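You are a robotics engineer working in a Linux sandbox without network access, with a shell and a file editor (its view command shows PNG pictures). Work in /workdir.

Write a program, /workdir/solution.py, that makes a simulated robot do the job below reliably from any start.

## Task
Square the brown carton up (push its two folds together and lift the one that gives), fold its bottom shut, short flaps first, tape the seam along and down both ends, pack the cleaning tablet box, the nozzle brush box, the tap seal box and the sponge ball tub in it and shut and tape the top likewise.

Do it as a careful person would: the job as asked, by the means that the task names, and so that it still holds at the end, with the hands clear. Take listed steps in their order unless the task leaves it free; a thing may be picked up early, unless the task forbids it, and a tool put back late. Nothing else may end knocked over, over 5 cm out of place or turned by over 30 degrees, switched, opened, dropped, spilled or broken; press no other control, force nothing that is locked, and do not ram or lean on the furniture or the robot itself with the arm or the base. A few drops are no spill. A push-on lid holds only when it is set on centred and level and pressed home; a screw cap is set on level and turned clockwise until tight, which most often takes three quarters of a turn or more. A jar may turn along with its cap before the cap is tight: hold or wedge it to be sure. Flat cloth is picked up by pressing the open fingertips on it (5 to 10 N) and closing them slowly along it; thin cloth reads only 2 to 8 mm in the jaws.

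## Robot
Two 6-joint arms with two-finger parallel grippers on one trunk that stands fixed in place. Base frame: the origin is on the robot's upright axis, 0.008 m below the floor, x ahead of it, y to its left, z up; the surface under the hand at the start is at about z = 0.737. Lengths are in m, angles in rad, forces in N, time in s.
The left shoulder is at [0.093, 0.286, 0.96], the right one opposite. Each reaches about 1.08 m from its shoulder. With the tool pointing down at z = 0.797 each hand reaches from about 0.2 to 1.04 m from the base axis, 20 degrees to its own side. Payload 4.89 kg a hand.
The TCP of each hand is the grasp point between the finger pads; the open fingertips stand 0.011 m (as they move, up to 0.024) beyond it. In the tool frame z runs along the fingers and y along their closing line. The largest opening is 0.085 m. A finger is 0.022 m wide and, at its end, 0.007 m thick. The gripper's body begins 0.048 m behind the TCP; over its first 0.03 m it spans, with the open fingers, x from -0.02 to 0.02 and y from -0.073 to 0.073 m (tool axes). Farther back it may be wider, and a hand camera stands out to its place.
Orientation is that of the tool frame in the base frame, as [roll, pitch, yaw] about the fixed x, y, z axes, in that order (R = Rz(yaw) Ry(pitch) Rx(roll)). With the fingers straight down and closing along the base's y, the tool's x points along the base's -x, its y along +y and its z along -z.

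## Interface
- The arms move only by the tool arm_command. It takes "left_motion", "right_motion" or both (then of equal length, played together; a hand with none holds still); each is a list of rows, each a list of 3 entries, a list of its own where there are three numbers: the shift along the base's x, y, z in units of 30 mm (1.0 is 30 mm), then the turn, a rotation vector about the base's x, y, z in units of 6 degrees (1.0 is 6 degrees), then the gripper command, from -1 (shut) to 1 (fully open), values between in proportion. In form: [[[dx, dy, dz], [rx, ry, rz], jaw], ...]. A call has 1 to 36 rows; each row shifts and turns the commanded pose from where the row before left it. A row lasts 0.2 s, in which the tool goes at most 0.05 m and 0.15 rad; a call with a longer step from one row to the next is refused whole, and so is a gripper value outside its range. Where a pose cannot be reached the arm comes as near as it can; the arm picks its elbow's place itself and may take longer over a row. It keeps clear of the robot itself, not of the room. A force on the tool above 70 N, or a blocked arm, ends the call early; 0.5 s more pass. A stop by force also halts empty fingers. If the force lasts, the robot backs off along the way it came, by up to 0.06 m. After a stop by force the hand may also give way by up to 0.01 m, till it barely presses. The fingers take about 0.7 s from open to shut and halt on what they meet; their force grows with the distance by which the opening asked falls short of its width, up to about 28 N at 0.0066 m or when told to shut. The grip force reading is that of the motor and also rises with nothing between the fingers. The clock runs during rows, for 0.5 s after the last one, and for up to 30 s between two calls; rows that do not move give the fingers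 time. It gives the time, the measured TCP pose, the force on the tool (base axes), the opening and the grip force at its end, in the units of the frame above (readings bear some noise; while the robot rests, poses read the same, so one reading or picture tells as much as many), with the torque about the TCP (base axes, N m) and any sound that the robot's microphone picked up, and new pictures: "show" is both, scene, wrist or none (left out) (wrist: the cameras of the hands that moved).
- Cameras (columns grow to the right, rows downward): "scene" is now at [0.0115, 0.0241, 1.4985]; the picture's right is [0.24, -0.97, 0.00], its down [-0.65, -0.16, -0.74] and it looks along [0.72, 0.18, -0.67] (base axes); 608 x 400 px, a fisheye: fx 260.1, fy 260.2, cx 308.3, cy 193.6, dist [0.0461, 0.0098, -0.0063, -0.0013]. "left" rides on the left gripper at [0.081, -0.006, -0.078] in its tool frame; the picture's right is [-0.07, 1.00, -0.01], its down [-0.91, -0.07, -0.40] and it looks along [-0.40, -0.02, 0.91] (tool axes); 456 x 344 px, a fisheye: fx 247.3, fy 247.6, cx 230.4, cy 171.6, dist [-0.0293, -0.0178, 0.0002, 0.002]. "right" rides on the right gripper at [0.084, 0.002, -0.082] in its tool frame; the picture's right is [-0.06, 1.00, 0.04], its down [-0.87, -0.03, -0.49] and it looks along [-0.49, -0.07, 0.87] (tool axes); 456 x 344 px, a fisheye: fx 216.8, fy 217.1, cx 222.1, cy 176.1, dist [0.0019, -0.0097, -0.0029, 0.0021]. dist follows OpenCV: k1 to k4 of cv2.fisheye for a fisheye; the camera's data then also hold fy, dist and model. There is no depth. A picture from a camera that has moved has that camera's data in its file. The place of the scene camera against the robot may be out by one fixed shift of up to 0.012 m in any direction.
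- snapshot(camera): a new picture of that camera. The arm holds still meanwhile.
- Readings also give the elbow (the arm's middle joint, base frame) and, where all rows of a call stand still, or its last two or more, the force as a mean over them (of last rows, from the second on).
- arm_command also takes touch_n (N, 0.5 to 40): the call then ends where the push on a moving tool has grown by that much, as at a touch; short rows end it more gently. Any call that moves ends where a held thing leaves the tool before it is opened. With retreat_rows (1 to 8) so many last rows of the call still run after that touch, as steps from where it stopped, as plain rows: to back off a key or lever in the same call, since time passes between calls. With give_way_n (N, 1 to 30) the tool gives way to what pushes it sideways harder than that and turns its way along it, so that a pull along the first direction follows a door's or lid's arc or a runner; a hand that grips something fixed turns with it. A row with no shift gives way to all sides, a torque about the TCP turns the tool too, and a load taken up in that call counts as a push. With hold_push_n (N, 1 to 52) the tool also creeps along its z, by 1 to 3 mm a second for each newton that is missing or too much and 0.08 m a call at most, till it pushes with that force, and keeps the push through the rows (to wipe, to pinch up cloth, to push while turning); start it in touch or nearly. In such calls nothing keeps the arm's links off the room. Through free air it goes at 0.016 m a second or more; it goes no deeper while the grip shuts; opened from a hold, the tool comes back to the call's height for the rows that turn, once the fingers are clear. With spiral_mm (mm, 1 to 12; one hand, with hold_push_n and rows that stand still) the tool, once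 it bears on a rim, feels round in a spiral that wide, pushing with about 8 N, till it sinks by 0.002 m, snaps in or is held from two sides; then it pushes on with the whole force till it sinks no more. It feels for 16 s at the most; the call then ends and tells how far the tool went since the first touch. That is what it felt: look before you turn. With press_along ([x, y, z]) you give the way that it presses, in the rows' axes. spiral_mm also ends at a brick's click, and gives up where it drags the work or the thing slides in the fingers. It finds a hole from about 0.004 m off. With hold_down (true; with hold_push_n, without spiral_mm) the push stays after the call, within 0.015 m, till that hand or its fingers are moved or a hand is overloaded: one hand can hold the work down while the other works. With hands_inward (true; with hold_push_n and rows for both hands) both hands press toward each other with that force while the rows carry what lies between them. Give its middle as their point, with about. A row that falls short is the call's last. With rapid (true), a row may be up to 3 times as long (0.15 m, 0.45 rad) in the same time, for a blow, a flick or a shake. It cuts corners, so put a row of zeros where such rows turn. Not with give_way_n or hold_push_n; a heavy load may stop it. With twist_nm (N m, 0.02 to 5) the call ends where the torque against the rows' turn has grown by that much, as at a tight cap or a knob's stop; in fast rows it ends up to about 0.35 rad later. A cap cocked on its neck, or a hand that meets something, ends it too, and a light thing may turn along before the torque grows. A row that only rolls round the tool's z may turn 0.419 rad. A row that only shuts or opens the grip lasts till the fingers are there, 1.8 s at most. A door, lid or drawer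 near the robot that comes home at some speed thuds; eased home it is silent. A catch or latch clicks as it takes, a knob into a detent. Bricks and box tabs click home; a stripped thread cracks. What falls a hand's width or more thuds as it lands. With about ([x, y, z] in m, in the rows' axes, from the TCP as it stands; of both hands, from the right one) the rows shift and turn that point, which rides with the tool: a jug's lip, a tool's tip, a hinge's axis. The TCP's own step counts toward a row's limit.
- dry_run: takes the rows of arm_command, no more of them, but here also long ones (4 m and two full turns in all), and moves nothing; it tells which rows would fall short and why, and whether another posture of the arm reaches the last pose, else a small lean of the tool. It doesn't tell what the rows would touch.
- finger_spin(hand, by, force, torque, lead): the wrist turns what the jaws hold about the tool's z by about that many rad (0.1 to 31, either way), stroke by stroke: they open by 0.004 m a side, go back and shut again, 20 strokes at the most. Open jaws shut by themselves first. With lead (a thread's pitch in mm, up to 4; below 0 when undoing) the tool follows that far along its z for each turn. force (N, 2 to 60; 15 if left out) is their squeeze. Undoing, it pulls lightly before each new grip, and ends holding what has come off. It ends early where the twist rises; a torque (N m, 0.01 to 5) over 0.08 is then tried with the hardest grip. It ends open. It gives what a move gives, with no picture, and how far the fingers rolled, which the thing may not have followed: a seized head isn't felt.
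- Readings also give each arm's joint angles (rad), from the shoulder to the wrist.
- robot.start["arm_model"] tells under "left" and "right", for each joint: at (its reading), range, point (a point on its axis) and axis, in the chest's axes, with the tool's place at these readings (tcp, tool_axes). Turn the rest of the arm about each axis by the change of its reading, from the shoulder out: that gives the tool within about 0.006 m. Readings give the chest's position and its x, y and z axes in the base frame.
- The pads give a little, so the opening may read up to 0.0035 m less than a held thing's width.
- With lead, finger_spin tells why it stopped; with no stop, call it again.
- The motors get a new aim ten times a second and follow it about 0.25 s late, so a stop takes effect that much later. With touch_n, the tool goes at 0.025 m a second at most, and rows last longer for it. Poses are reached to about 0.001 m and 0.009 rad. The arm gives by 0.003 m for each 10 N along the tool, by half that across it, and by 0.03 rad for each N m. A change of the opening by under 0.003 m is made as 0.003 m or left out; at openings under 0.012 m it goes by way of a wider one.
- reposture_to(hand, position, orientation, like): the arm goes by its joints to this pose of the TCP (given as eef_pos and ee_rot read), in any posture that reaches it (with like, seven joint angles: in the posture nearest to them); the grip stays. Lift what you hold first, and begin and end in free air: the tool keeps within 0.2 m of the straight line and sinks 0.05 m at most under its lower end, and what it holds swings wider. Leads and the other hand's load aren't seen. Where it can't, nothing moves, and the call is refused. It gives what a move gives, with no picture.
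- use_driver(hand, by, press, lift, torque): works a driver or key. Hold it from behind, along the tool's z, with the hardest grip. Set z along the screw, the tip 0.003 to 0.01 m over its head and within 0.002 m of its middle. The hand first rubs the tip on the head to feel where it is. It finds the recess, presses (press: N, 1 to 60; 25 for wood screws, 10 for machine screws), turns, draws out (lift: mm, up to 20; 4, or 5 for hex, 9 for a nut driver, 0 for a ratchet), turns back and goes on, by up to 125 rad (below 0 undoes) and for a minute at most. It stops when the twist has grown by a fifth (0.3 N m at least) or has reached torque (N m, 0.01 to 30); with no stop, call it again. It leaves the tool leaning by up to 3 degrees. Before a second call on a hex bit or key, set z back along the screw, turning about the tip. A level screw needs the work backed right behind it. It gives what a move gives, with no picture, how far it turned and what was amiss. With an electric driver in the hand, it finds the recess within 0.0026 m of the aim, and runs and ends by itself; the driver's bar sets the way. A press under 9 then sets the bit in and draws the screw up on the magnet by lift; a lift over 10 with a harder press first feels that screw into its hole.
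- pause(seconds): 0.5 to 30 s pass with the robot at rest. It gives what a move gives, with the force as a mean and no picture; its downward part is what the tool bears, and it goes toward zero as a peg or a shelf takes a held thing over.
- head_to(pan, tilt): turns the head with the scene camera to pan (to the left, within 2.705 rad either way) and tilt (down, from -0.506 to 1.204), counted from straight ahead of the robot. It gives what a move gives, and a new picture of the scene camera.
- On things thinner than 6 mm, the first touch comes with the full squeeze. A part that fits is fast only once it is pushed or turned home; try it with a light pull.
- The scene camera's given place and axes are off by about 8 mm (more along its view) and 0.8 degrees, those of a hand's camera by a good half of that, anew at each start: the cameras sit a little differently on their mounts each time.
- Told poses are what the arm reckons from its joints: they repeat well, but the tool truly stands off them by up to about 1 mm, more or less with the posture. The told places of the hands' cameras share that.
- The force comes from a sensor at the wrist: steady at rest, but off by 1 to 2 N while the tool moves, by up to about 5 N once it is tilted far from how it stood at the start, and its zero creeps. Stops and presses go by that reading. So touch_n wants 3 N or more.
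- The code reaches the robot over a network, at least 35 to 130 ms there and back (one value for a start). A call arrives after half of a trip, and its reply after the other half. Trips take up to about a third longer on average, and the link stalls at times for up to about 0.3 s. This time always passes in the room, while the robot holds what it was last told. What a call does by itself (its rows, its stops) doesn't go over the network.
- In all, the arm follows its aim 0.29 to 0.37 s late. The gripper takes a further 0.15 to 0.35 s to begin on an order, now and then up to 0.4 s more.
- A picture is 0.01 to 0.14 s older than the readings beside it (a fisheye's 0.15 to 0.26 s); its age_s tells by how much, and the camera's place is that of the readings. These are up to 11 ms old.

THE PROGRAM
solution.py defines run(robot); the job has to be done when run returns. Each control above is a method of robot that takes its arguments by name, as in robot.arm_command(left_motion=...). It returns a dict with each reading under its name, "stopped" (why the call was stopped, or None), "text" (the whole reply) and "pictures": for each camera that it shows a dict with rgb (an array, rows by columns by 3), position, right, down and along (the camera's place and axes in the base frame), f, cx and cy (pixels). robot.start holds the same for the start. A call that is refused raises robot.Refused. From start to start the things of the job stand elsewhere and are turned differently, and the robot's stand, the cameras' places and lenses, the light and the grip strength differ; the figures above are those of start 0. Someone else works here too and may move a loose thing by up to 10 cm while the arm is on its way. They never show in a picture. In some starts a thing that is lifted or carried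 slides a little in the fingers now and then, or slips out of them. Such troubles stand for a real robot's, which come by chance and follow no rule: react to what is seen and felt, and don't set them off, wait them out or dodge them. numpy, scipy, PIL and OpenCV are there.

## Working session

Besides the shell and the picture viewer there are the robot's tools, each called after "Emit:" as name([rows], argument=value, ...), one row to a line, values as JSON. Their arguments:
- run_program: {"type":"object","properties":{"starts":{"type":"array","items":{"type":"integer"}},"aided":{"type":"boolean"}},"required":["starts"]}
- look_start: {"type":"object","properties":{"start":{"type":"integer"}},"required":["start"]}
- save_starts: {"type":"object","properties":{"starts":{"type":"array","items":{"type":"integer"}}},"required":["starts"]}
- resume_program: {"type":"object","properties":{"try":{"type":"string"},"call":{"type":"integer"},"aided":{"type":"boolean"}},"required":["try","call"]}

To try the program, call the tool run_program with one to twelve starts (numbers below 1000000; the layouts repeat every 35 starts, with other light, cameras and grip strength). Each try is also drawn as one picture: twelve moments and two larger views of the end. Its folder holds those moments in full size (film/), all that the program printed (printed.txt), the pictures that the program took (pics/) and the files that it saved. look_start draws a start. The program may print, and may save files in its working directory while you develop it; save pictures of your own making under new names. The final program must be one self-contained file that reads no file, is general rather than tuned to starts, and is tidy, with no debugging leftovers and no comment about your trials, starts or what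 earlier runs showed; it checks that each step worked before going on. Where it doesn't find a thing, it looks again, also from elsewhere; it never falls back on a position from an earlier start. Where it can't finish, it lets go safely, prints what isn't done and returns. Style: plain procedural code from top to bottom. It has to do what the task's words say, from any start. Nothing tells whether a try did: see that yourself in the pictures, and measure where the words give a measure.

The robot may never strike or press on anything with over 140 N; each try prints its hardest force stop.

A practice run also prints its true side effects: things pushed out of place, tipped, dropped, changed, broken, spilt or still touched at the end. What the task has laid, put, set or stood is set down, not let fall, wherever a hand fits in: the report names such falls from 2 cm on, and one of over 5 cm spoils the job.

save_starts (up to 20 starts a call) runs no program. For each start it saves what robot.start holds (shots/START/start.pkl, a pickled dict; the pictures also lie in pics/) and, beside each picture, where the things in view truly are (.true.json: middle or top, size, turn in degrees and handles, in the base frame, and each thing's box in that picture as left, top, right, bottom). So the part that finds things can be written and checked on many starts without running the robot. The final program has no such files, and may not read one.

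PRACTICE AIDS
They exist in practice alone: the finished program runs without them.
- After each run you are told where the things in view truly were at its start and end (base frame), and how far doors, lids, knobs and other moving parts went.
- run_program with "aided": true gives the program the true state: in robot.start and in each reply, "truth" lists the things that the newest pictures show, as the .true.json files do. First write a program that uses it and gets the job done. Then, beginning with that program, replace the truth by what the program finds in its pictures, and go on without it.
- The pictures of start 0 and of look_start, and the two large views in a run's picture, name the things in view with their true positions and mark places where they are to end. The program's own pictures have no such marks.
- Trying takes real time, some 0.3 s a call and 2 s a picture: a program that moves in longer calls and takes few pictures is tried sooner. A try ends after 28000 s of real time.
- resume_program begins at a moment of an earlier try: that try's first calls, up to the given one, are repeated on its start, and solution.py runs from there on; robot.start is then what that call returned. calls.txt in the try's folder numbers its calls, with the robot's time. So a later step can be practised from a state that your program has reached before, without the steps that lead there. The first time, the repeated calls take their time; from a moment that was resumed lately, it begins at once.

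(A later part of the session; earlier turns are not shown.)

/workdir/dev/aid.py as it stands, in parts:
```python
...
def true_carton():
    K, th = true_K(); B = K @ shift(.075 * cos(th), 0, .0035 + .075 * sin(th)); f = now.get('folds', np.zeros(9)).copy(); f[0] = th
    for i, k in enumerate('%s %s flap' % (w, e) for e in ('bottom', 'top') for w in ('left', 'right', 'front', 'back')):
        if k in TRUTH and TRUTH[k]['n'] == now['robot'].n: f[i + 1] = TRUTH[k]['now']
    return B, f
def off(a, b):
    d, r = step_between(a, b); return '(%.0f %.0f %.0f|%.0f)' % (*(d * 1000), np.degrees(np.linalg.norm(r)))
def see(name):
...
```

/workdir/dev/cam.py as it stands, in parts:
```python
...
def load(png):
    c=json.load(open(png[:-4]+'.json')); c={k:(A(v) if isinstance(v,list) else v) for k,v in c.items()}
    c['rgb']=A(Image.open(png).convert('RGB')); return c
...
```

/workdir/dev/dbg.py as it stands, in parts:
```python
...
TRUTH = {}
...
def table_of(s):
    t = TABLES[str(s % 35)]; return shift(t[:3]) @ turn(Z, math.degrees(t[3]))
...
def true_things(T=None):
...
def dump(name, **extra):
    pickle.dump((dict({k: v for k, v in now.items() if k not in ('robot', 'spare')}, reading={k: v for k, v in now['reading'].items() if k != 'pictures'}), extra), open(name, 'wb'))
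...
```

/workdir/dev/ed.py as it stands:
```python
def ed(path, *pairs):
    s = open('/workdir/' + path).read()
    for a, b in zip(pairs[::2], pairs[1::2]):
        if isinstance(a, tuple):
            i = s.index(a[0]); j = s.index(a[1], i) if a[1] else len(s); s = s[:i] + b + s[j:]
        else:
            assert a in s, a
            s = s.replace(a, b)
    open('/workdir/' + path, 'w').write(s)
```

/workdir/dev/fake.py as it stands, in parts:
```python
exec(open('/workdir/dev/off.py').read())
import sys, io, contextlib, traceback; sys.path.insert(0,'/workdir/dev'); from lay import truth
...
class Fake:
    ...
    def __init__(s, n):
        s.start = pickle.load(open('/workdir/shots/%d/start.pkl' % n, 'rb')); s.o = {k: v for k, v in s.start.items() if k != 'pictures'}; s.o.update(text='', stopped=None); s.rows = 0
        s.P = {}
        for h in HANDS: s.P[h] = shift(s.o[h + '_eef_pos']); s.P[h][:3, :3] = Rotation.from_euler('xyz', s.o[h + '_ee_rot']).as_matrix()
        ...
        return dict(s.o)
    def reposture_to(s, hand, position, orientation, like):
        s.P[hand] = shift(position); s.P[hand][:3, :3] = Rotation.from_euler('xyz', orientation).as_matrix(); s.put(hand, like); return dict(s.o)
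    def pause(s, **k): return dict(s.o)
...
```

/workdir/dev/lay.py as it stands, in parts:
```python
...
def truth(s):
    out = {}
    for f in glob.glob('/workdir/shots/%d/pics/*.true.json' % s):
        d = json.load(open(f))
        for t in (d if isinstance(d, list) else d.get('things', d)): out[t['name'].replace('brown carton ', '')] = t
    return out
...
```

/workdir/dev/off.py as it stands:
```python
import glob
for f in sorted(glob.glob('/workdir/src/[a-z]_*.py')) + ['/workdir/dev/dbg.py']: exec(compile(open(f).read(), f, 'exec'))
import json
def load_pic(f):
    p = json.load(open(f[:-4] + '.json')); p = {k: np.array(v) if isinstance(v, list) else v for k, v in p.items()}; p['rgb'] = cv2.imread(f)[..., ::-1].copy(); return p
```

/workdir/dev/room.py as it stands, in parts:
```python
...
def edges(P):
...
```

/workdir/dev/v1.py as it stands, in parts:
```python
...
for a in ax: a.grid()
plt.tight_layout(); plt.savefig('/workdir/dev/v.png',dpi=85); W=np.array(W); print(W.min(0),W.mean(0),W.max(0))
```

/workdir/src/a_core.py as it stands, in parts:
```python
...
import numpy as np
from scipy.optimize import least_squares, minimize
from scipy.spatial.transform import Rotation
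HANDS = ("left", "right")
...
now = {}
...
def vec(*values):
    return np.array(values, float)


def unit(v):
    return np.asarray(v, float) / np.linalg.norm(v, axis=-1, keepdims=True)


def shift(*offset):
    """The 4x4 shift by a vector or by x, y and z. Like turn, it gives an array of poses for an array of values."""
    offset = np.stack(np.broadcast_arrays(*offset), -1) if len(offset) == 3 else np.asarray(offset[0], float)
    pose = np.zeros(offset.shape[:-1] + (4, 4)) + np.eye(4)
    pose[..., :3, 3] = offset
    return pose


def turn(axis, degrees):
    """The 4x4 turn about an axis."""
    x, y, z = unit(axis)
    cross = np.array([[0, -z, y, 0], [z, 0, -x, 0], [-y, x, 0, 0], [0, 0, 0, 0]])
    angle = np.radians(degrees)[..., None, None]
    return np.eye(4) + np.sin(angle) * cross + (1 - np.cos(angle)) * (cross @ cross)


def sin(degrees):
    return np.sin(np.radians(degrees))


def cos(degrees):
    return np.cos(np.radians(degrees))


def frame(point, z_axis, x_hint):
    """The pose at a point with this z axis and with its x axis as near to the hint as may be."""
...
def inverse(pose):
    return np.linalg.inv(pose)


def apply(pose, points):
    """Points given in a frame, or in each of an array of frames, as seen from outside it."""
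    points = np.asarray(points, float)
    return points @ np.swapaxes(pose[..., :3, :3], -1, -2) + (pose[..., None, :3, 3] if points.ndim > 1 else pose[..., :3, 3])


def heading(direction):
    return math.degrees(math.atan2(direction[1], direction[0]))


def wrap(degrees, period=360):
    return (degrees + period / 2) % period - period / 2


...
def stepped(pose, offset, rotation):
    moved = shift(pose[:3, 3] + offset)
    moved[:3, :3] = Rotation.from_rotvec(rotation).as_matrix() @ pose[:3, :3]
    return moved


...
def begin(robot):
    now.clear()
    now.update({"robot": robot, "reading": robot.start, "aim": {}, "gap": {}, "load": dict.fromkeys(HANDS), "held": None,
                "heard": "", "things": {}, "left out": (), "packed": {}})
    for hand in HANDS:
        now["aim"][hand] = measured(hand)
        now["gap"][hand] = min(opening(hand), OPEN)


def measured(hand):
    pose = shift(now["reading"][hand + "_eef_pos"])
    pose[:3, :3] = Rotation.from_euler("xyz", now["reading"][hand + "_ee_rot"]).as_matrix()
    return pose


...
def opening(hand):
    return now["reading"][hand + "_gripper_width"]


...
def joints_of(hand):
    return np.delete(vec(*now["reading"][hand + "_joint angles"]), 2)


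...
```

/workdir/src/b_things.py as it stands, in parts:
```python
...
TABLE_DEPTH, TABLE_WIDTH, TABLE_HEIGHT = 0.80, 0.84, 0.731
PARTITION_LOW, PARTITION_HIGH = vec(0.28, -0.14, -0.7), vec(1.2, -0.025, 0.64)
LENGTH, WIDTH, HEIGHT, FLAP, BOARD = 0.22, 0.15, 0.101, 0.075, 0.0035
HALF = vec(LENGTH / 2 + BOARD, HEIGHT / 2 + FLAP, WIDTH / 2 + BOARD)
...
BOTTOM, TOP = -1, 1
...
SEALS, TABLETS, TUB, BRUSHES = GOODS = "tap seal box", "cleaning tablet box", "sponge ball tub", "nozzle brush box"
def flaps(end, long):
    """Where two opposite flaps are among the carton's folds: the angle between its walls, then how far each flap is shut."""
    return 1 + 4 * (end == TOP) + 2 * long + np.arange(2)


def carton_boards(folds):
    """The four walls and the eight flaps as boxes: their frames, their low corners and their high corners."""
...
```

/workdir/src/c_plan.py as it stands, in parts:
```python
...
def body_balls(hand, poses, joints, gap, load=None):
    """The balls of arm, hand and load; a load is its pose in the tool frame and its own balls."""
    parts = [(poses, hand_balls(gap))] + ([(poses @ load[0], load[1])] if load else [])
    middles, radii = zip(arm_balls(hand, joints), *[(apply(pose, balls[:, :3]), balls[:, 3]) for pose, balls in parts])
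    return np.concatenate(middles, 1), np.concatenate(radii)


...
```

```bash
cd /workdir && cat > dev/looks.py <<'EOF'
exec(open('/workdir/dev/off.py').read())
def load_look(run, k):
    n, x = pickle.load(open('/workdir/runs/%s/look%03d.pkl' % (run, k), 'rb'))
    for p in x['pictures'].values():
        p['rgb'] = cv2.imdecode(p['rgb'], 1)
        for key in ('position', 'right', 'down', 'along'): p[key] = np.array(p[key], float)
    return n, x
def count(run): return len(glob.glob('/workdir/runs/%s/look*.pkl' % run))
def montage(ims, cols, w=None, out='/workdir/dev/v.png'):
    w = w or ims[0].shape[1]; h = int(w * ims[0].shape[0] / ims[0].shape[1])
    ims = [cv2.resize(i, (w, h), interpolation=cv2.INTER_AREA) for i in ims]; ims += [0 * ims[0]] * (-len(ims) % cols)
    cv2.imwrite(out, np.vstack([np.hstack(ims[i:i + cols]) for i in range(0, len(ims), cols)])[..., ::-1])
def label(im, t): im = im.copy(); cv2.putText(im, t, (4, 24), 0, .8, (0, 255, 255), 2); return im
EOF
cat > /tmp/a.py <<'EOF'
exec(open('/workdir/dev/looks.py').read())
r='077_start4'
for k in range(1,count(r)+1):
    n,x=load_look(r,k); print(k,x['what'][:10],'/'.join(w[:8] for w in x['by'].split() if w not in('look_again','arrive','<lambda>','run')), '*' if 'look_again' in x['by'] else '',end='; ')
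print({k:v for k,v in x['pictures']['left'].items() if k!='rgb'})
ims=[]
for k in (9,11,12,13,14,15,17,19,20,22,23,24):
    n,x=load_look(r,k); ims+=[label(x['pictures'][c]['rgb'],'%d%s'%(k,c[0])) for c in ('left','right')]
montage(ims,6,260)
EOF
python3 /tmp/a.py
```

```text
1 start survey/<module> ; 2 survey survey/<module> ; 3 survey survey/<module> ; 4 survey survey/<module> ; 5 survey survey/<module> ; 6 gun see *; 7 gun see/note_sli/slide_gu ; 8 carton see *; 9 carton see/note_sli/slide_fl ; 10 carton see *; 11 carton see/square_u ; 12 carton see *; 13 carton see/carry_to/stand_up ; 14 carton see *; 15 carton see/check_fo/fold_pai ; 16 carton see *; 17 carton see/check_fo/fold_pai ; 18 carton see *; 19 carton see/check_fo/fold_pai ; 20 gun see *; 21 held gun see_gun_/fetch_gu/tape_sea ; 22 carton see/draw_tap *; 23 carton see/draw_tap *; 24 carton see/tape_sea ; 25 carton see *; 26 carton see/clamp_an/lay_down ; 27 carton see *; 28 carton see/carry_to/stand_up ; 29 carton see *; 30 carton see/check_fo/fold_pai ; 31 tap seal b see *; 32 carton see/pack *; 33 packed tap check_pa/pack/<genexpr ; 34 cleaning t see *; 35 carton see/pack *; 36 packed cle check_pa/pack/<genexpr ; 37 nozzle bru see *; 38 carton see/pack *; 39 packed noz check_pa/pack/<genexpr ; 40 sponge bal see *; 41 sponge bal see/note_sli/slide_cl ; 42 sponge bal see *; 43 carton see/pack *; 44 packed spo check_pa/pack/<genexpr ; 45 carton see *; 46 carton see/check_fo/fold_pai ; 47 carton see *; 48 carton see/check_fo/fold_lon ; 49 carton see *; 50 carton see/clamp_an/slide_ca ; 51 gun see *; 52 held gun see_gun_/fetch_gu/tape_sea ; 53 carton see/draw_tap *; 54 carton see/draw_tap *; 55 carton see/tape_sea ; 56 carton see *; 57 carton see/clamp_an/slide_ca ; 58 gun see *; 59 gun see/note_sli/slide_gu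 ; {'position': array([ 0.4184, -0.3302,  0.8875]), 'right': array([0.0271, 0.9996, 0.0001]), 'down': array([ 0.8391, -0.0228,  0.5435]), 'along': array([ 0.5433, -0.0147, -0.8395]), 'f': 237.7, 'cx': 224.9, 'cy': 174.6, 'fy': 238.1, 'dist': array([-0.0533, -0.0012, -0.0012,  0.0019]), 'model': 'fisheye', 'age_s': 0.19}
```

View /workdir/dev/v.png

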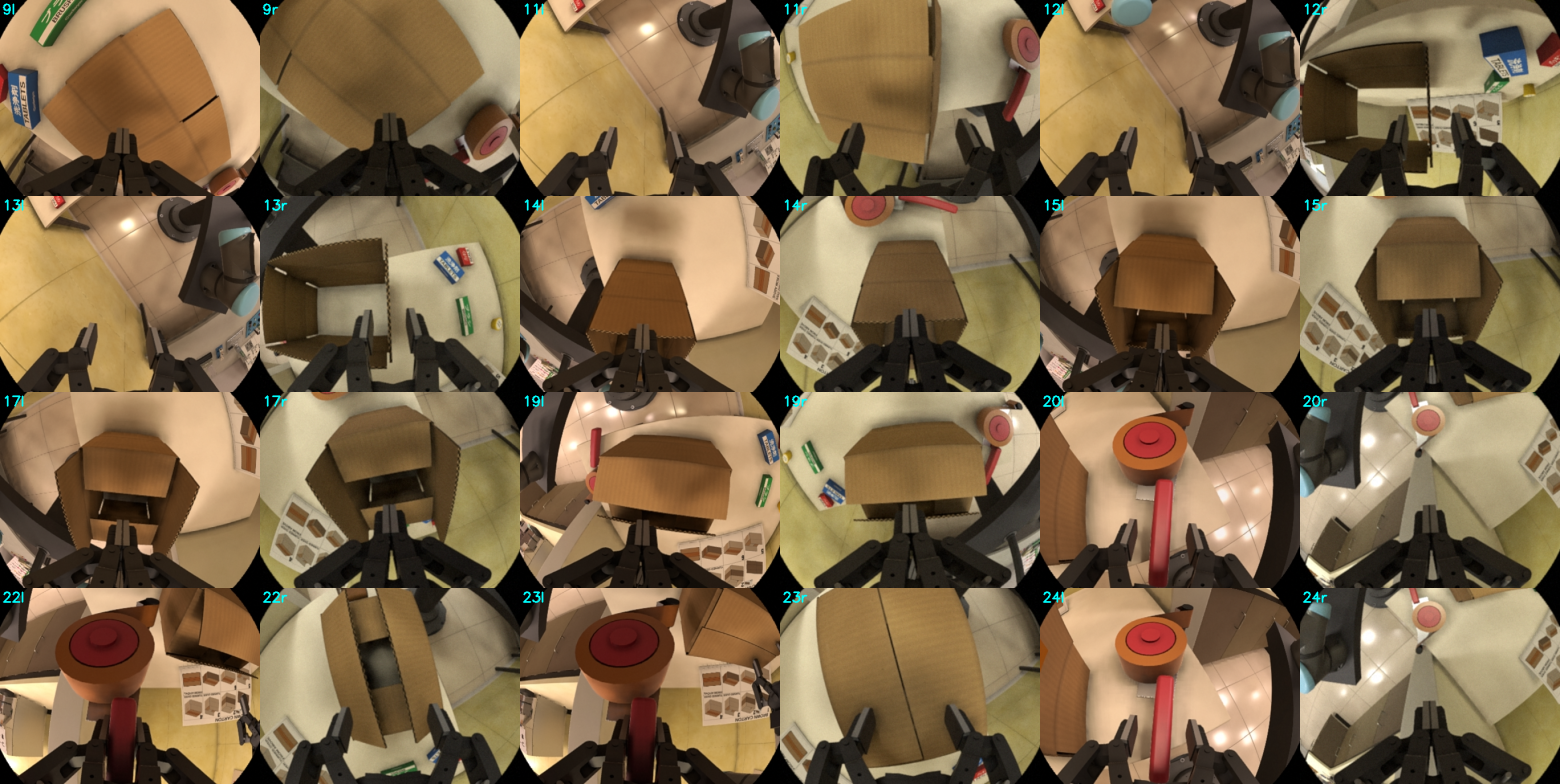

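```bash
cd /workdir && cat > /tmp/a.py <<'EOF'
exec(open('/workdir/dev/looks.py').read())
r='077_start4'
ims=[]
for k,c in ((2,'left'),(3,'left'),(4,'right'),(5,'right'),(6,'left'),(42,'left')):
    n,x=load_look(r,k); ims+=[label(x['pictures'][c]['rgb'],'%d%s'%(k,c[0]))]
montage(ims,3,520)
for k in range(1,8):
    n,x=load_look(r,k)
    if 'carton leaflet' in x['truth']: print(x['truth']['carton leaflet']); break
EOF
python3 /tmp/a.py
```

```text
(no output)
```

View /workdir/dev/v.png

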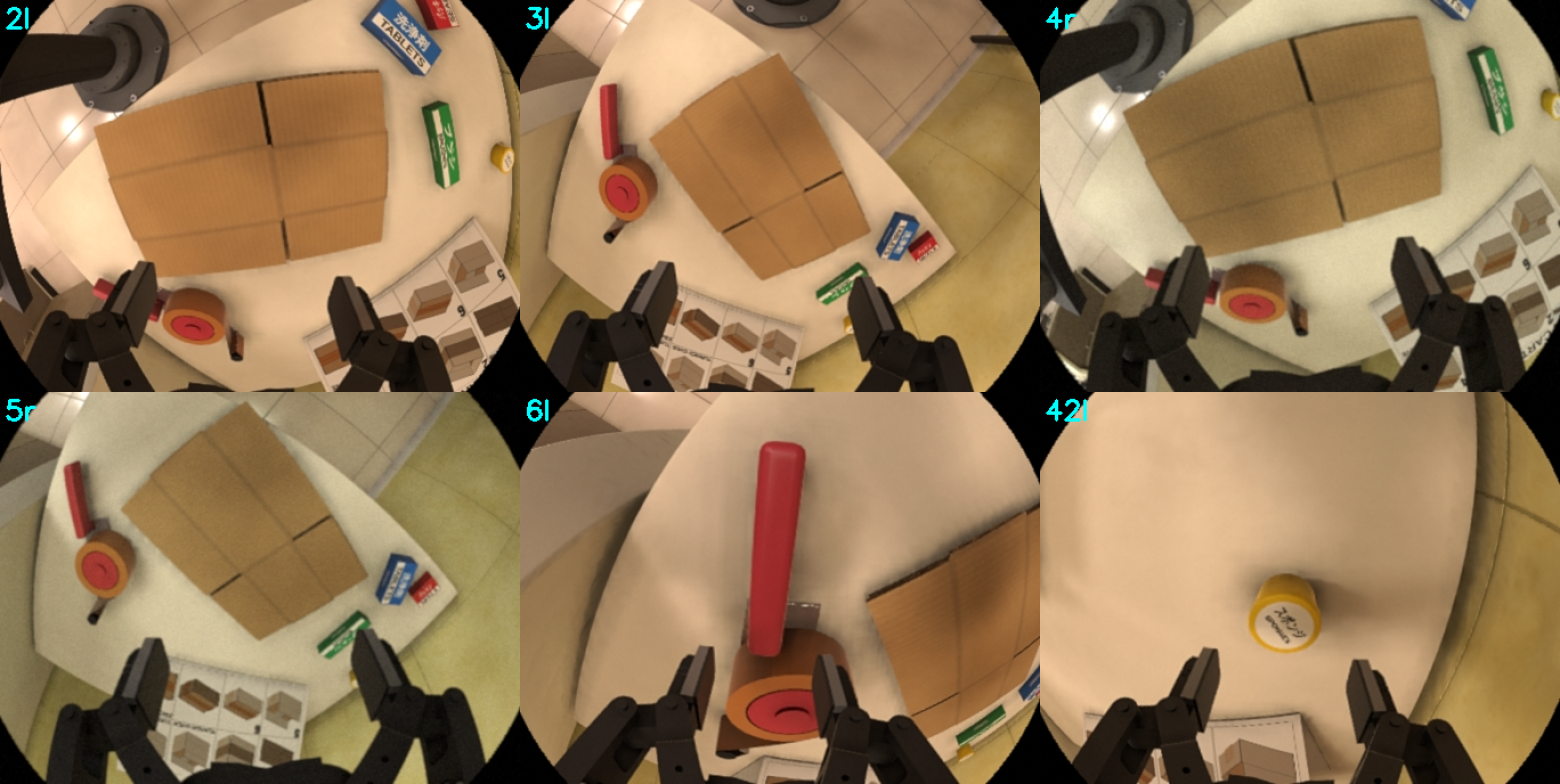

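```bash
cd /workdir && cp src/c_see.py dev/old_see.py && cat > src/c_see.py <<'EOF'


# ---------------------------------------------------------------- cameras

CAMERAS = ("scene", *HANDS)


def prepared(camera, picture):
    """A picture with its camera's pose as told, its colours as logarithms and the balls of the arms as they stand."""
    balls = [body_balls(hand, measured(hand)[None], joints_of(hand)[None], opening(hand)) for hand in HANDS]
    return dict(picture, camera=camera, told=frame(picture["position"], picture["along"], vec(*picture["right"])),
                tones=np.log(cv2.GaussianBlur(picture["rgb"] + np.float32(12), (0, 0), 0.7)),
                balls=(np.vstack([middles[0] for middles, _ in balls]), np.hstack([radii for _, radii in balls])))


def take_pictures(*cameras):
    now["reading"] = now["robot"].pause(seconds=0.5)
    return [prepared(camera, now["robot"].snapshot(camera=camera)["pictures"][camera]) for camera in cameras]


def into_camera(picture):
    return inverse(picture["told"] @ now["mounts"][picture["camera"]])


def project(picture, points):
    """The pixels of points given in the camera's frame, and which of them lie in the picture."""
    radius = np.hypot(points[..., 0], points[..., 1]) + 1e-12
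    angle = np.arctan2(radius, points[..., 2])
    bent = angle * np.polyval([*picture["dist"][::-1], 1], np.minimum(angle, 1.3) ** 2)
    pixels = points[..., :2] * (bent / radius)[..., None] * (picture["f"], picture["fy"]) + (picture["cx"], picture["cy"])
    size = vec(*picture["rgb"].shape[1::-1])
    return pixels.astype(np.float32), ((pixels > 1) & (pixels < size - 2)).all(-1) & (bent * picture["f"] < 0.485 * size[0])


def sample(picture, image, points):
    """What an image made from the picture shows at a 2D array of points in the camera's frame, and which of them it shows."""
    pixels, inside = project(picture, points)
    return cv2.remap(image, pixels, None, cv2.INTER_LINEAR, borderMode=cv2.BORDER_REPLICATE), inside


def in_sight(picture, points):
    """Which points, given in the camera's frame, lie in the picture and not behind an arm."""
    middles, radii = apply(into_camera(picture), picture["balls"][0]), picture["balls"][1] + 0.004
    distance, along = np.linalg.norm(middles, axis=1), unit(points) @ middles.T
    hidden = (distance ** 2 - along ** 2 < radii ** 2) & (along > 0.05) & (along - radii < np.linalg.norm(points, axis=-1)[..., None])
    return project(picture, points)[1] & ~hidden.any(-1)


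# ---------------------------------------------------------------- fitting models to the edges in pictures
# A model is an array of blocks, and a block is the 4x4 map of the cube from -1 to 1.

EDGE_AXIS, _, _, EDGE_RANK = np.array(list(np.ndindex(3, 2, 2, 24))).T
EDGE_POINTS = 2 * np.array([np.roll([(0.5 + 0.618 * rank) % 1, a, b], axis) for axis, a, b, rank in np.ndindex(3, 2, 2, 24)]) - 1
SCAN = 60  # So many pixels to each side of a model's edge are searched.


def blocks(frames, lows, highs):
    lows, highs = np.atleast_2d(lows, highs)
    return frames @ shift((lows + highs) / 2) * np.insert((highs - lows) / 2, 3, 1, 1)[:, None]


def drum(x, y, radius, bottom, top):
    half = radius * vec(0.997, 0.1313, 0)
    return blocks(shift(x, y, 0) @ turn(Z, np.arange(0, 180, 15)), bottom * Z - half, top * Z + half)


def cast(model, rays):
    """For rays from the origin: the block that each meets first, how far away that is, and the normal there."""
    back, each = inverse(model), np.arange(len(rays))
    pace = back[:, :3, :3] @ rays.T + 1e-12
    enter = (-np.sign(pace) - back[:, :3, 3:]) / pace
    first = enter.max(1)
    depth = np.where((first > 0) & (first < (enter + 2 / np.abs(pace)).min(1)), first, 9)
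    which = depth.argmin(0)
    return np.where(depth.min(0) < 9, which, -1), depth.min(0), unit(back[which, enter[which, :, each].argmax(1), :3])


def outline(picture, model, scenery):
    """The points on a model's edges that the camera sees as edges. The scenery, of which the table comes first, may hide them.

    For each: its block, its place on the cube, the direction across the edge, and on which side (1, -1 or 0) the table shows."""
    owner, k = np.nonzero(0.004 * (EDGE_RANK + 0.5) < np.linalg.norm(model[:, :3, :3], axis=1)[:, EDGE_AXIS])
    spots = np.insert(EDGE_POINTS[k], 3, 1, 1)[..., None]
    points = (model[owner] @ spots)[:, :3, 0]
    across = unit(np.cross(points, model[owner, :3, EDGE_AXIS[k]]))
    rays = [unit(points + side * 0.0002 * across) for side in (1, -1)]
    which, depth, normal = zip(*[cast(np.concatenate([into_camera(picture) @ scenery, model]), side) for side in rays])
    step = ((rays[0] * depth[0][:, None] - rays[1] * depth[1][:, None]) * normal[0]).sum(1)
    seen = (((np.abs(step) > 0.0007) | (np.abs((normal[0] * normal[1]).sum(1)) < 0.9)) & in_sight(picture, points)
            & (np.abs(np.minimum(*depth) - np.linalg.norm(points, axis=1)) < 0.002))
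    return owner[seen], spots[seen], across[seen], (1 * (which[0] == 0) - (which[1] == 0))[seen]


def edge_clues(picture, models, scenery):
    """Scans the picture across the edges of the first model. The others are that model with each of its values nudged.

    For each point: how far the nudges move it, the size of a pixel, its weight, and for each pixel of its scan
    the place and the clearness (0 to 1) of the nearest edge."""
    owner, spots, across, table_side = outline(picture, models[0], scenery)
    if len(owner) == 0:
        return None
    points, *nudged = (models[:, owner] @ spots)[..., :3, 0]
    pixel = np.linalg.norm(points, axis=1, keepdims=True) / picture["f"]
    line = points[:, None] + np.arange(-SCAN - 2, SCAN + 3)[:, None] * (pixel * across)[:, None]
    aside = (pixel * np.cross(unit(points), across))[:, None]
    tones, inside = zip(*[sample(picture, picture["tones"], line + k * aside) for k in (-2, 0, 2)])
    change = np.gradient(np.mean(tones, 0), axis=1)
    slope = np.linalg.norm(change, axis=-1)
    before, middle, after = slope[:, 1:-3], slope[:, 2:-2], slope[:, 3:-1]
    likely = np.all(inside, 0) & (table_side[:, None] * change.sum(-1) >= 0) & (slope > 0.03)
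    peaks = likely[:, 2:-2] & (middle > before) & (middle >= after)
    places = np.arange(-SCAN, SCAN + 1) + (after - before) / np.where(peaks, 4 * middle - 2 * (before + after), 1)
    nearest = tuple(distance_transform_edt(~peaks, sampling=(1000, 1), return_distances=False, return_indices=True))
    clearness = (middle ** 2 / (middle ** 2 + 0.06 ** 2))[nearest] * peaks.any(1, keepdims=True)
    return ((nudged - points) * across).sum(-1).T / pixel, pixel[:, 0], 0.4 + 0.6 * np.abs(table_side), places[nearest], clearness


def fit(pictures, model_of, spreads, scenery, tries=120):
    """Finds the values, each about its spread from zero at the most, for which a model's edges lie on those in the pictures.

    Returns them and, for each, the share of the edges it depends on that the pictures bear out."""
    chance, count = np.random.default_rng(0), len(spreads)
    values, nudges = np.zeros(count), 0.01 * np.eye(count + 1, count, -1)
    for scatter in (1.0, 0.3, 0.1):
        clues = [edge_clues(picture, np.array([model_of(v * spreads, picture) for v in values + nudges]), scenery) for picture in pictures]
        if not any(clues):
            return values * spreads, np.zeros(count)
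        moves, pixel, weight, places, clearness = map(np.concatenate, zip(*filter(None, clues)))
        slopes, trust = 100 * moves, 0.2 * weight / (0.4 + (0.0007 / pixel) ** 2)
        steps = chance.normal(0, scatter, (tries, count)) * np.linspace(0, 1, tries)[:, None]
        for slack in (0.006, 0.004, 0.003, 0.002, 0.0015, 0.001, 0.001):
            offsets = steps @ slopes.T
            at = np.arange(len(pixel)), np.clip(np.rint(offsets), -SCAN, SCAN).astype(int) + SCAN
            misses = places[at] - offsets
            agreement = clearness[at] * np.exp(-0.5 * misses ** 2 / (1 + (slack / pixel) ** 2))
            pull = (agreement * trust * misses) @ slopes - steps - values
            steps += np.linalg.solve(((agreement * trust)[:, None] * slopes.T) @ slopes + np.eye(count), pull[..., None])[..., 0]
        best = (agreement @ weight - ((steps + values) ** 2).sum(1)).argmax()
        values = values + steps[best]
    bearing = np.abs(slopes) * pixel[:, None]
    bearing *= weight[:, None] / (bearing.max(0) + 1e-9)
    return values * spreads, agreement[best] @ bearing / (bearing.sum(0) + 1)
EOF
cat > src/c_track.py <<'EOF'


# ---------------------------------------------------------------- seeing the things

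SIZES = {SEALS: (0.064, 0.048, 0.026), TABLETS: (0.096, 0.052, 0.032), TUB: (0.049, 0.049, 0.036), BRUSHES: (0.124, 0.036, 0.026)}


def model_of(name, shape):
    """The blocks of a thing in its own frame. Its shape is the carton's folds, or half the size of one of the goods."""
    if name == "carton":
        return blocks(*carton_boards(shape))
    if name == "gun":
        return np.concatenate([drum(0.036, 0.009, 0.054, -0.022, 0.026), drum(0.036, 0.009, 0.037, 0, 0.027),
                               blocks(np.eye(4), vec(-0.153, -0.0287, -0.018), vec(-0.02, -0.0063, 0.018))])
    if name == TUB:
        return drum(0, 0, shape[0], -shape[2], shape[2])
    return blocks(np.eye(4), -shape, shape)


def room_model(table):
    return blocks(table, np.array([(0, 0, -0.03), PARTITION_LOW]), np.array([(TABLE_DEPTH, TABLE_WIDTH, 0), PARTITION_HIGH]))
EOF
python3 - <<'EOF'
import sys; sys.path.insert(0,'/workdir/dev')
from ed import ed
ed('src/a_core.py','from scipy.optimize import least_squares, minimize','from scipy.ndimage import distance_transform_edt','"packed": {}})','"packed": {}, "mounts": dict.fromkeys(CAMERAS, np.eye(4))})')
EOF
cat >> dev/looks.py <<'EOF'
exec(open('/workdir/dev/aid.py').read().split('def see(name)')[0])
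def enter(run, k, mounts=None):
    """Puts now into the state of that look; returns extra, pictures and the true (pose, shape) of the things."""
    n, x = load_look(run, k); now.clear(); now.update(n); now['mounts'] = mounts or dict.fromkeys(CAMERAS, np.eye(4))
    TRUTH.clear(); TRUTH.update(x['truth'])
    class R: n = max([t['n'] for t in TRUTH.values()] + [0])
    now['robot'] = R; T = {k: (P, b[0][1]) for k, (P, b) in true_things().items() if k != 'carton leaflet'}
    try: T['carton'] = true_carton()
    except Exception: pass
    return x, [prepared(c, p) for c, p in x['pictures'].items()], T
def mount_of(v): return stepped(np.eye(4), v[:3], v[3:])
def draw(p, model, scenery, zoom=2, crop=None):
    im = cv2.resize(p['rgb'], None, fx=zoom, fy=zoom, interpolation=cv2.INTER_CUBIC); m = into_camera(p) @ model
    o, s, a, side = outline(p, m, scenery); px = (project(p, (m[o] @ s)[:, :3, 0])[0] + .5) * zoom - .5
    for q, t in zip(px, side): cv2.circle(im, tuple(np.rint(q * 16).astype(int)), 20, (0, 255, 0) if t else (0, 255, 255), -1, cv2.LINE_AA, 4)
    if crop and len(px):
        c = (px.min(0) + px.max(0)) / 2; r = int((px.max(0) - px.min(0)).max() * 1.15) + 10
        im = cv2.resize(cv2.getRectSubPix(im, (r, r), tuple(map(float, c))), (crop, crop), interpolation=cv2.INTER_AREA)
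    elif crop: im = cv2.resize(im, (crop, crop))
    return im
def true_mounts(run):
    """Camera corrections from the true places of the carton."""
    import os; f = '/workdir/runs/%s/mounts.pkl' % run
    if not os.path.exists(f):
        P = []
        for k in range(2, min(count(run), 30) + 1):
            x, ps, T = enter(run, k)
            if 'carton' in T and not now['held']: P += [dict(p, m=T['carton'][0] @ model_of('carton', T['carton'][1])) for p in ps]
        M = {}
        for c in CAMERAS:
            v, q = fit([p for p in P if p['camera'] == c], lambda v, p: inverse(p['told'] @ mount_of(v)) @ p['m'], vec(*[.006] * 3, *[.01] * 3) * (1 + (c == 'scene')), room_model(now['table']), 30)
            M[c] = mount_of(v); print(run, c, (v[:3] * 1000).round(1), np.degrees(v[3:]).round(2), q.round(2))
        pickle.dump(M, open(f, 'wb'))
    return pickle.load(open(f, 'rb'))
EOF
cat > /tmp/a.py <<'EOF'
exec(open('/workdir/dev/looks.py').read())
t=time.time(); true_mounts('077_start22'); r='077_start4'; M=true_mounts(r); print(time.time()-t)
ims=[]
for k,c,nm in ((3,1,'carton'),(15,2,'carton'),(19,1,'carton'),(6,1,'gun'),(20,1,'gun'),(42,1,TUB)):
    x,ps,T=enter(r,k,M); ims.append(draw(ps[c],T[nm][0]@model_of(nm,T[nm][1]),room_model(now['table']),2 if nm!=TUB else 5,500))
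montage(ims,3)
EOF
python3 /tmp/a.py
```

```text
077_start22 scene [ 6.3 16.4 -6. ] [ 0.2   0.88 -0.07] [0.7  0.71 0.73 0.71 0.7  0.66]
077_start22 left [-0.3  3.7 10.1] [-0.19 -0.08  0.21] [0.59 0.57 0.57 0.58 0.6  0.59]
077_start22 right [-4.7 -3.7  1.3] [-0.69  0.12 -0.1 ] [0.66 0.64 0.64 0.67 0.67 0.7 ]
077_start4 scene [ 2.3  2.7 -4.4] [-0.56  0.64 -0.05] [0.74 0.77 0.78 0.77 0.74 0.71]
077_start4 left [ 1.4 -3.9 -6.4] [-0.28 -0.47 -0.11] [0.59 0.56 0.59 0.58 0.6  0.6 ]
077_start4 right [-1.2  0.4 -8.3] [ 0.35  0.1  -0.4 ] [0.56 0.56 0.52 0.57 0.55 0.57]
6.1270341873168945
```

View /workdir/dev/v.png

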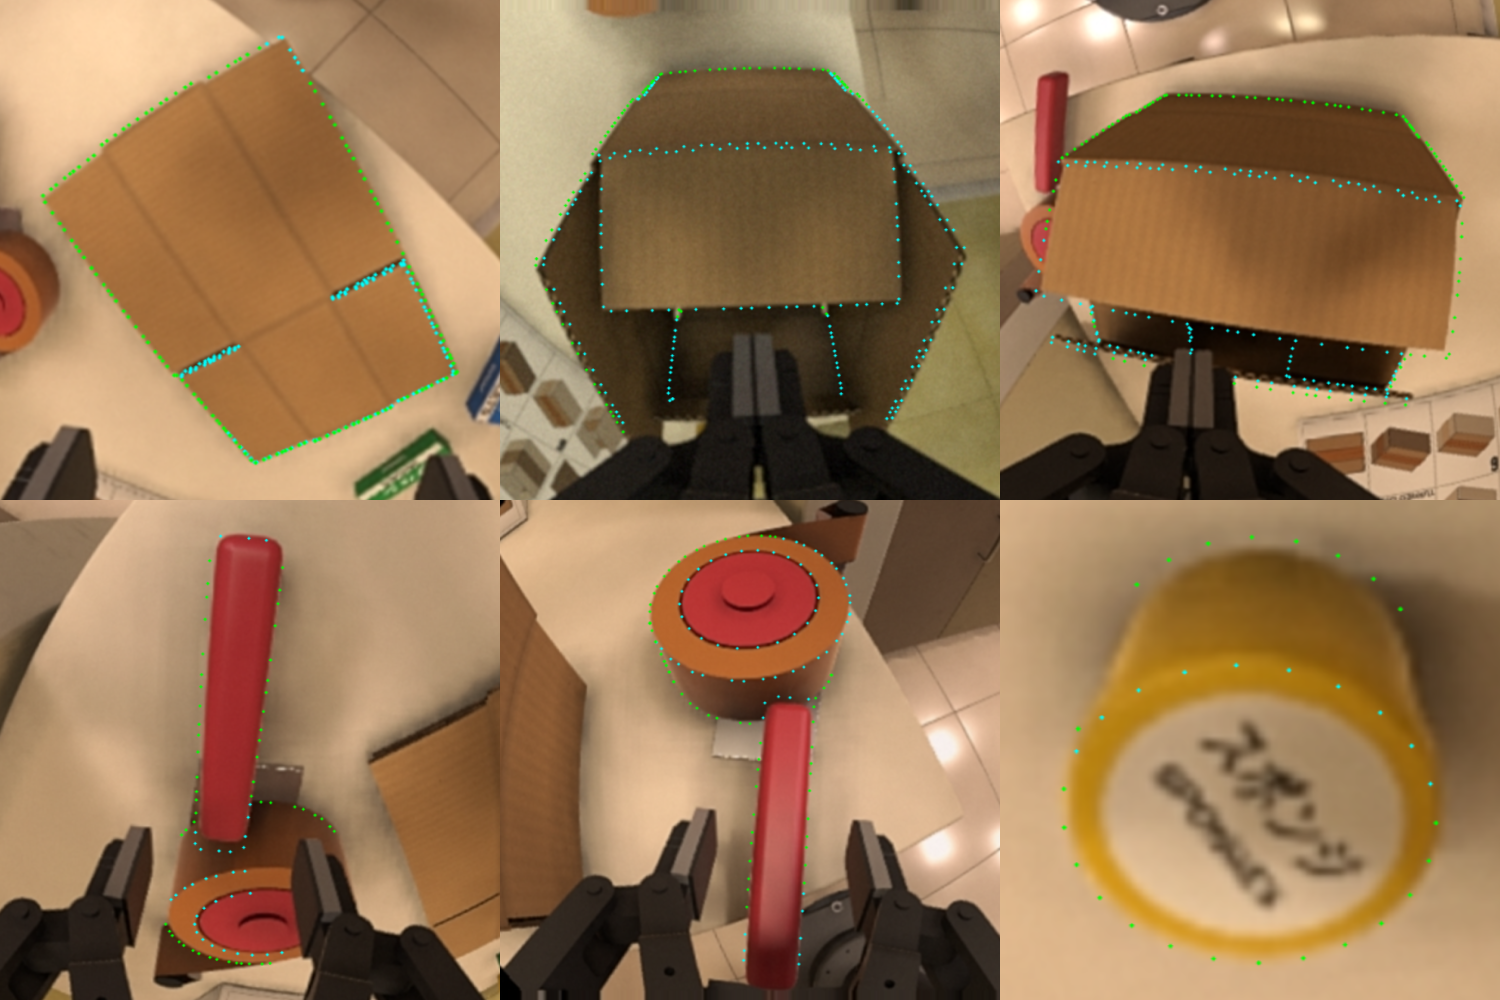

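```bash
cd /workdir && cat > /tmp/a.py <<'EOF'
exec(open('/workdir/dev/looks.py').read())
def cb(folds,d):
    long = np.array([False, False, True, True])
    slant = WIDTH / 2 * vec(cos(folds[0]), 0, sin(folds[0]))
    walls = shift(np.array([-LENGTH / 2 * X, LENGTH / 2 * X, -slant, slant])) @ turn(Y, vec(-folds[0], 180 - folds[0], 180, 0))
    half = np.where(long[:, None], vec(HALF[0]+d[0], HEIGHT / 2+d[1], 0), vec(WIDTH / 2, HEIGHT / 2 - BOARD+d[2], 0))
    hinges = [walls @ turn(Z, 90 - 90 * end) @ shift(half * Y+d[7]*Z) @ turn(X, -folds[flaps(end, False)[0]:][:4]) @ shift(-d[7]*Z) for end in (BOTTOM, TOP)]
    wide = np.where(long[:,None],.11+d[3],.0715+d[4]) * X; F=FLAP+np.where(long[:,None],d[5],d[6])
    return blocks(np.concatenate([walls, *hinges]), np.concatenate([-half, -wide, -wide]), np.concatenate([half, wide + F * Y, wide + F * Y]) + BOARD * Z)
def gun(d): return np.concatenate([drum(0.036+d[0], 0.009+d[1], 0.054+d[2], -0.022+d[3], 0.026+d[4]), drum(0.036+d[0], 0.009+d[1], 0.037+d[5], 0, 0.027+d[4]),
                               blocks(np.eye(4), vec(-0.153, -0.0287, -0.018)+d[6:9], vec(-0.02, -0.0063, 0.018)+d[9:12])])
def tub(s,d): return np.concatenate([drum(0,0,s[0]+d[0],s[2]-.008+d[1],s[2]+d[3]),drum(0,0,s[0]-.002+d[2],-s[2],s[2]-.004)])
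for r in ('077_start4','077_start22'):
    M=true_mounts(r); P=[]
    for k in range(2,count(r)+1):
        x,ps,T=enter(r,k,M)
        if not now['held']: P+=[dict(p,T=T,what=x['what']) for p in ps[1:]]
    R=room_model(now['table']); mm=lambda v,p: inverse(mount_of(v[:6] if p['camera']=='left' else v[6:12]))@into_camera(p)
    v,q=fit([p for p in P if 'carton' in p['T'] and p['what'] in('carton','survey')][:50],lambda v,p: mm(v,p)@p['T']['carton'][0]@cb(p['T']['carton'][1],v[12:]),np.r_[([.003]*3+[.005]*3)*2,[.002]*8],R,8)
    print((v*1000).round(1),q[:2].round(2)); v0=v
    v,q=fit([p for p in P if 'gun' in p['T'] and p['what'] in('gun','survey')],lambda v,p: mm(v0,p)@p['T']['gun'][0]@gun(v),np.r_[[.002]*12],R,20); print('gun',(v*1000).round(1),q.round(1))
    v,q=fit([p for p in P if TUB in p['T'] and p['what'] in(TUB,'survey')],lambda v,p: mm(v0,p)@p['T'][TUB][0]@tub(p['T'][TUB][1],v),np.r_[[.002]*4],R,20); print('tub',(v*1000).round(1),q.round(1))
    v,q=fit([p for p in P if p['what'] in('survey','gun')],lambda v,p: mm(v0,p)@blocks(now['table']@turn(Z,v[10]*100),np.array([vec(0,0,-.03)+v[:3],PARTITION_LOW+[*v[6:8],0]]),np.array([vec(.8,.84,0)+v[3:6],PARTITION_HIGH+[0,*v[8:10]]])),np.r_[[.004]*11],R[:1]@shift(0,0,-99),40); print('room',(v*1000).round(1),q.round(1))
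import sys; sys.path.insert(0,'dev'); from lay import truth
for s in range(35):
    t=truth(s).get('carton leaflet')
    if t: print(s,apply(inverse(table_of(s)),t['centre']).round(3),round(wrap(t['yaw']-heading(table_of(s)[:3,0]))),t['size'])
EOF
python3 /tmp/a.py
```

```text
[-1.2  1.7  0.7  2.4  4.5  0.6 -0.6  0.4  0.7  0.2  4.1  1.9 -4.  -0.2 -0.1 -3.5  0.2  1.1  0.7  2. ] [0.75 0.73]
gun [ 0.4  1.1 -1.2 -2.  -1.9  1.   0.9  1.7  3.9 -2.8 -0.5 -4.1] [0.7 0.7 0.7 0.8 0.7 0.8 0.7 0.8 0.7 0.6 0.8 0.8]
tub [-0.5  0.5 -2.2 -0.1] [0.7 0.4 0.8 0.7]
room [ -3.1 -20.2   2.4  -1.1  -8.1  -1.2  -0.1  -3.2  -6.5   0.   -3.3] [0.6 0.7 0.4 0.6 0.6 0.7 0.4 0.4 0.4 0.  0.6]
[ 1.2  1.6  0.1  3.4 -2.9  0.3 -0.2  2.3  1.4  6.1  1.7  0.3 -3.3  0.1  0.1 -3.1  0.5  1.   0.7  1.4] [0.77 0.73]
gun [-0.4  0.8 -1.1 -0.2  0.1  0.8  1.5  1.8  4.7 -2.5 -0.9 -2.3] [0.7 0.7 0.7 0.8 0.6 0.8 0.8 0.9 0.8 0.6 0.8 0.8]
tub [ 1.  -0.4 -2.2  1.9] [0.5 0.4 0.9 0.4]
room [-10.2  -1.5   2.4  -7.    4.2  -0.5  -8.7  -8.8   1.3   0.   -5. ] [0.5 0.1 0.2 0.4 0.6 0.4 0.3 0.5 0.1 0.  0.4]
7 [0.555 0.306 0.132] -79 [0.42, 0.193, 0.265]
13 [0.645 0.517 0.133] -94 [0.42, 0.193, 0.265]
20 [0.537 0.48  0.133] -72 [0.42, 0.193, 0.265]
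22 [0.544 0.398 0.133] -93 [0.42, 0.193, 0.265]
23 [0.605 0.438 0.132] -84 [0.42, 0.193, 0.265]
25 [0.578 0.387 0.133] -91 [0.42, 0.193, 0.265]
31 [0.588 0.381 0.133] -109 [0.42, 0.193, 0.265]
33 [0.532 0.346 0.133] -91 [0.42, 0.193, 0.265]
34 [0.57  0.408 0.133] -78 [0.42, 0.193, 0.265]
```

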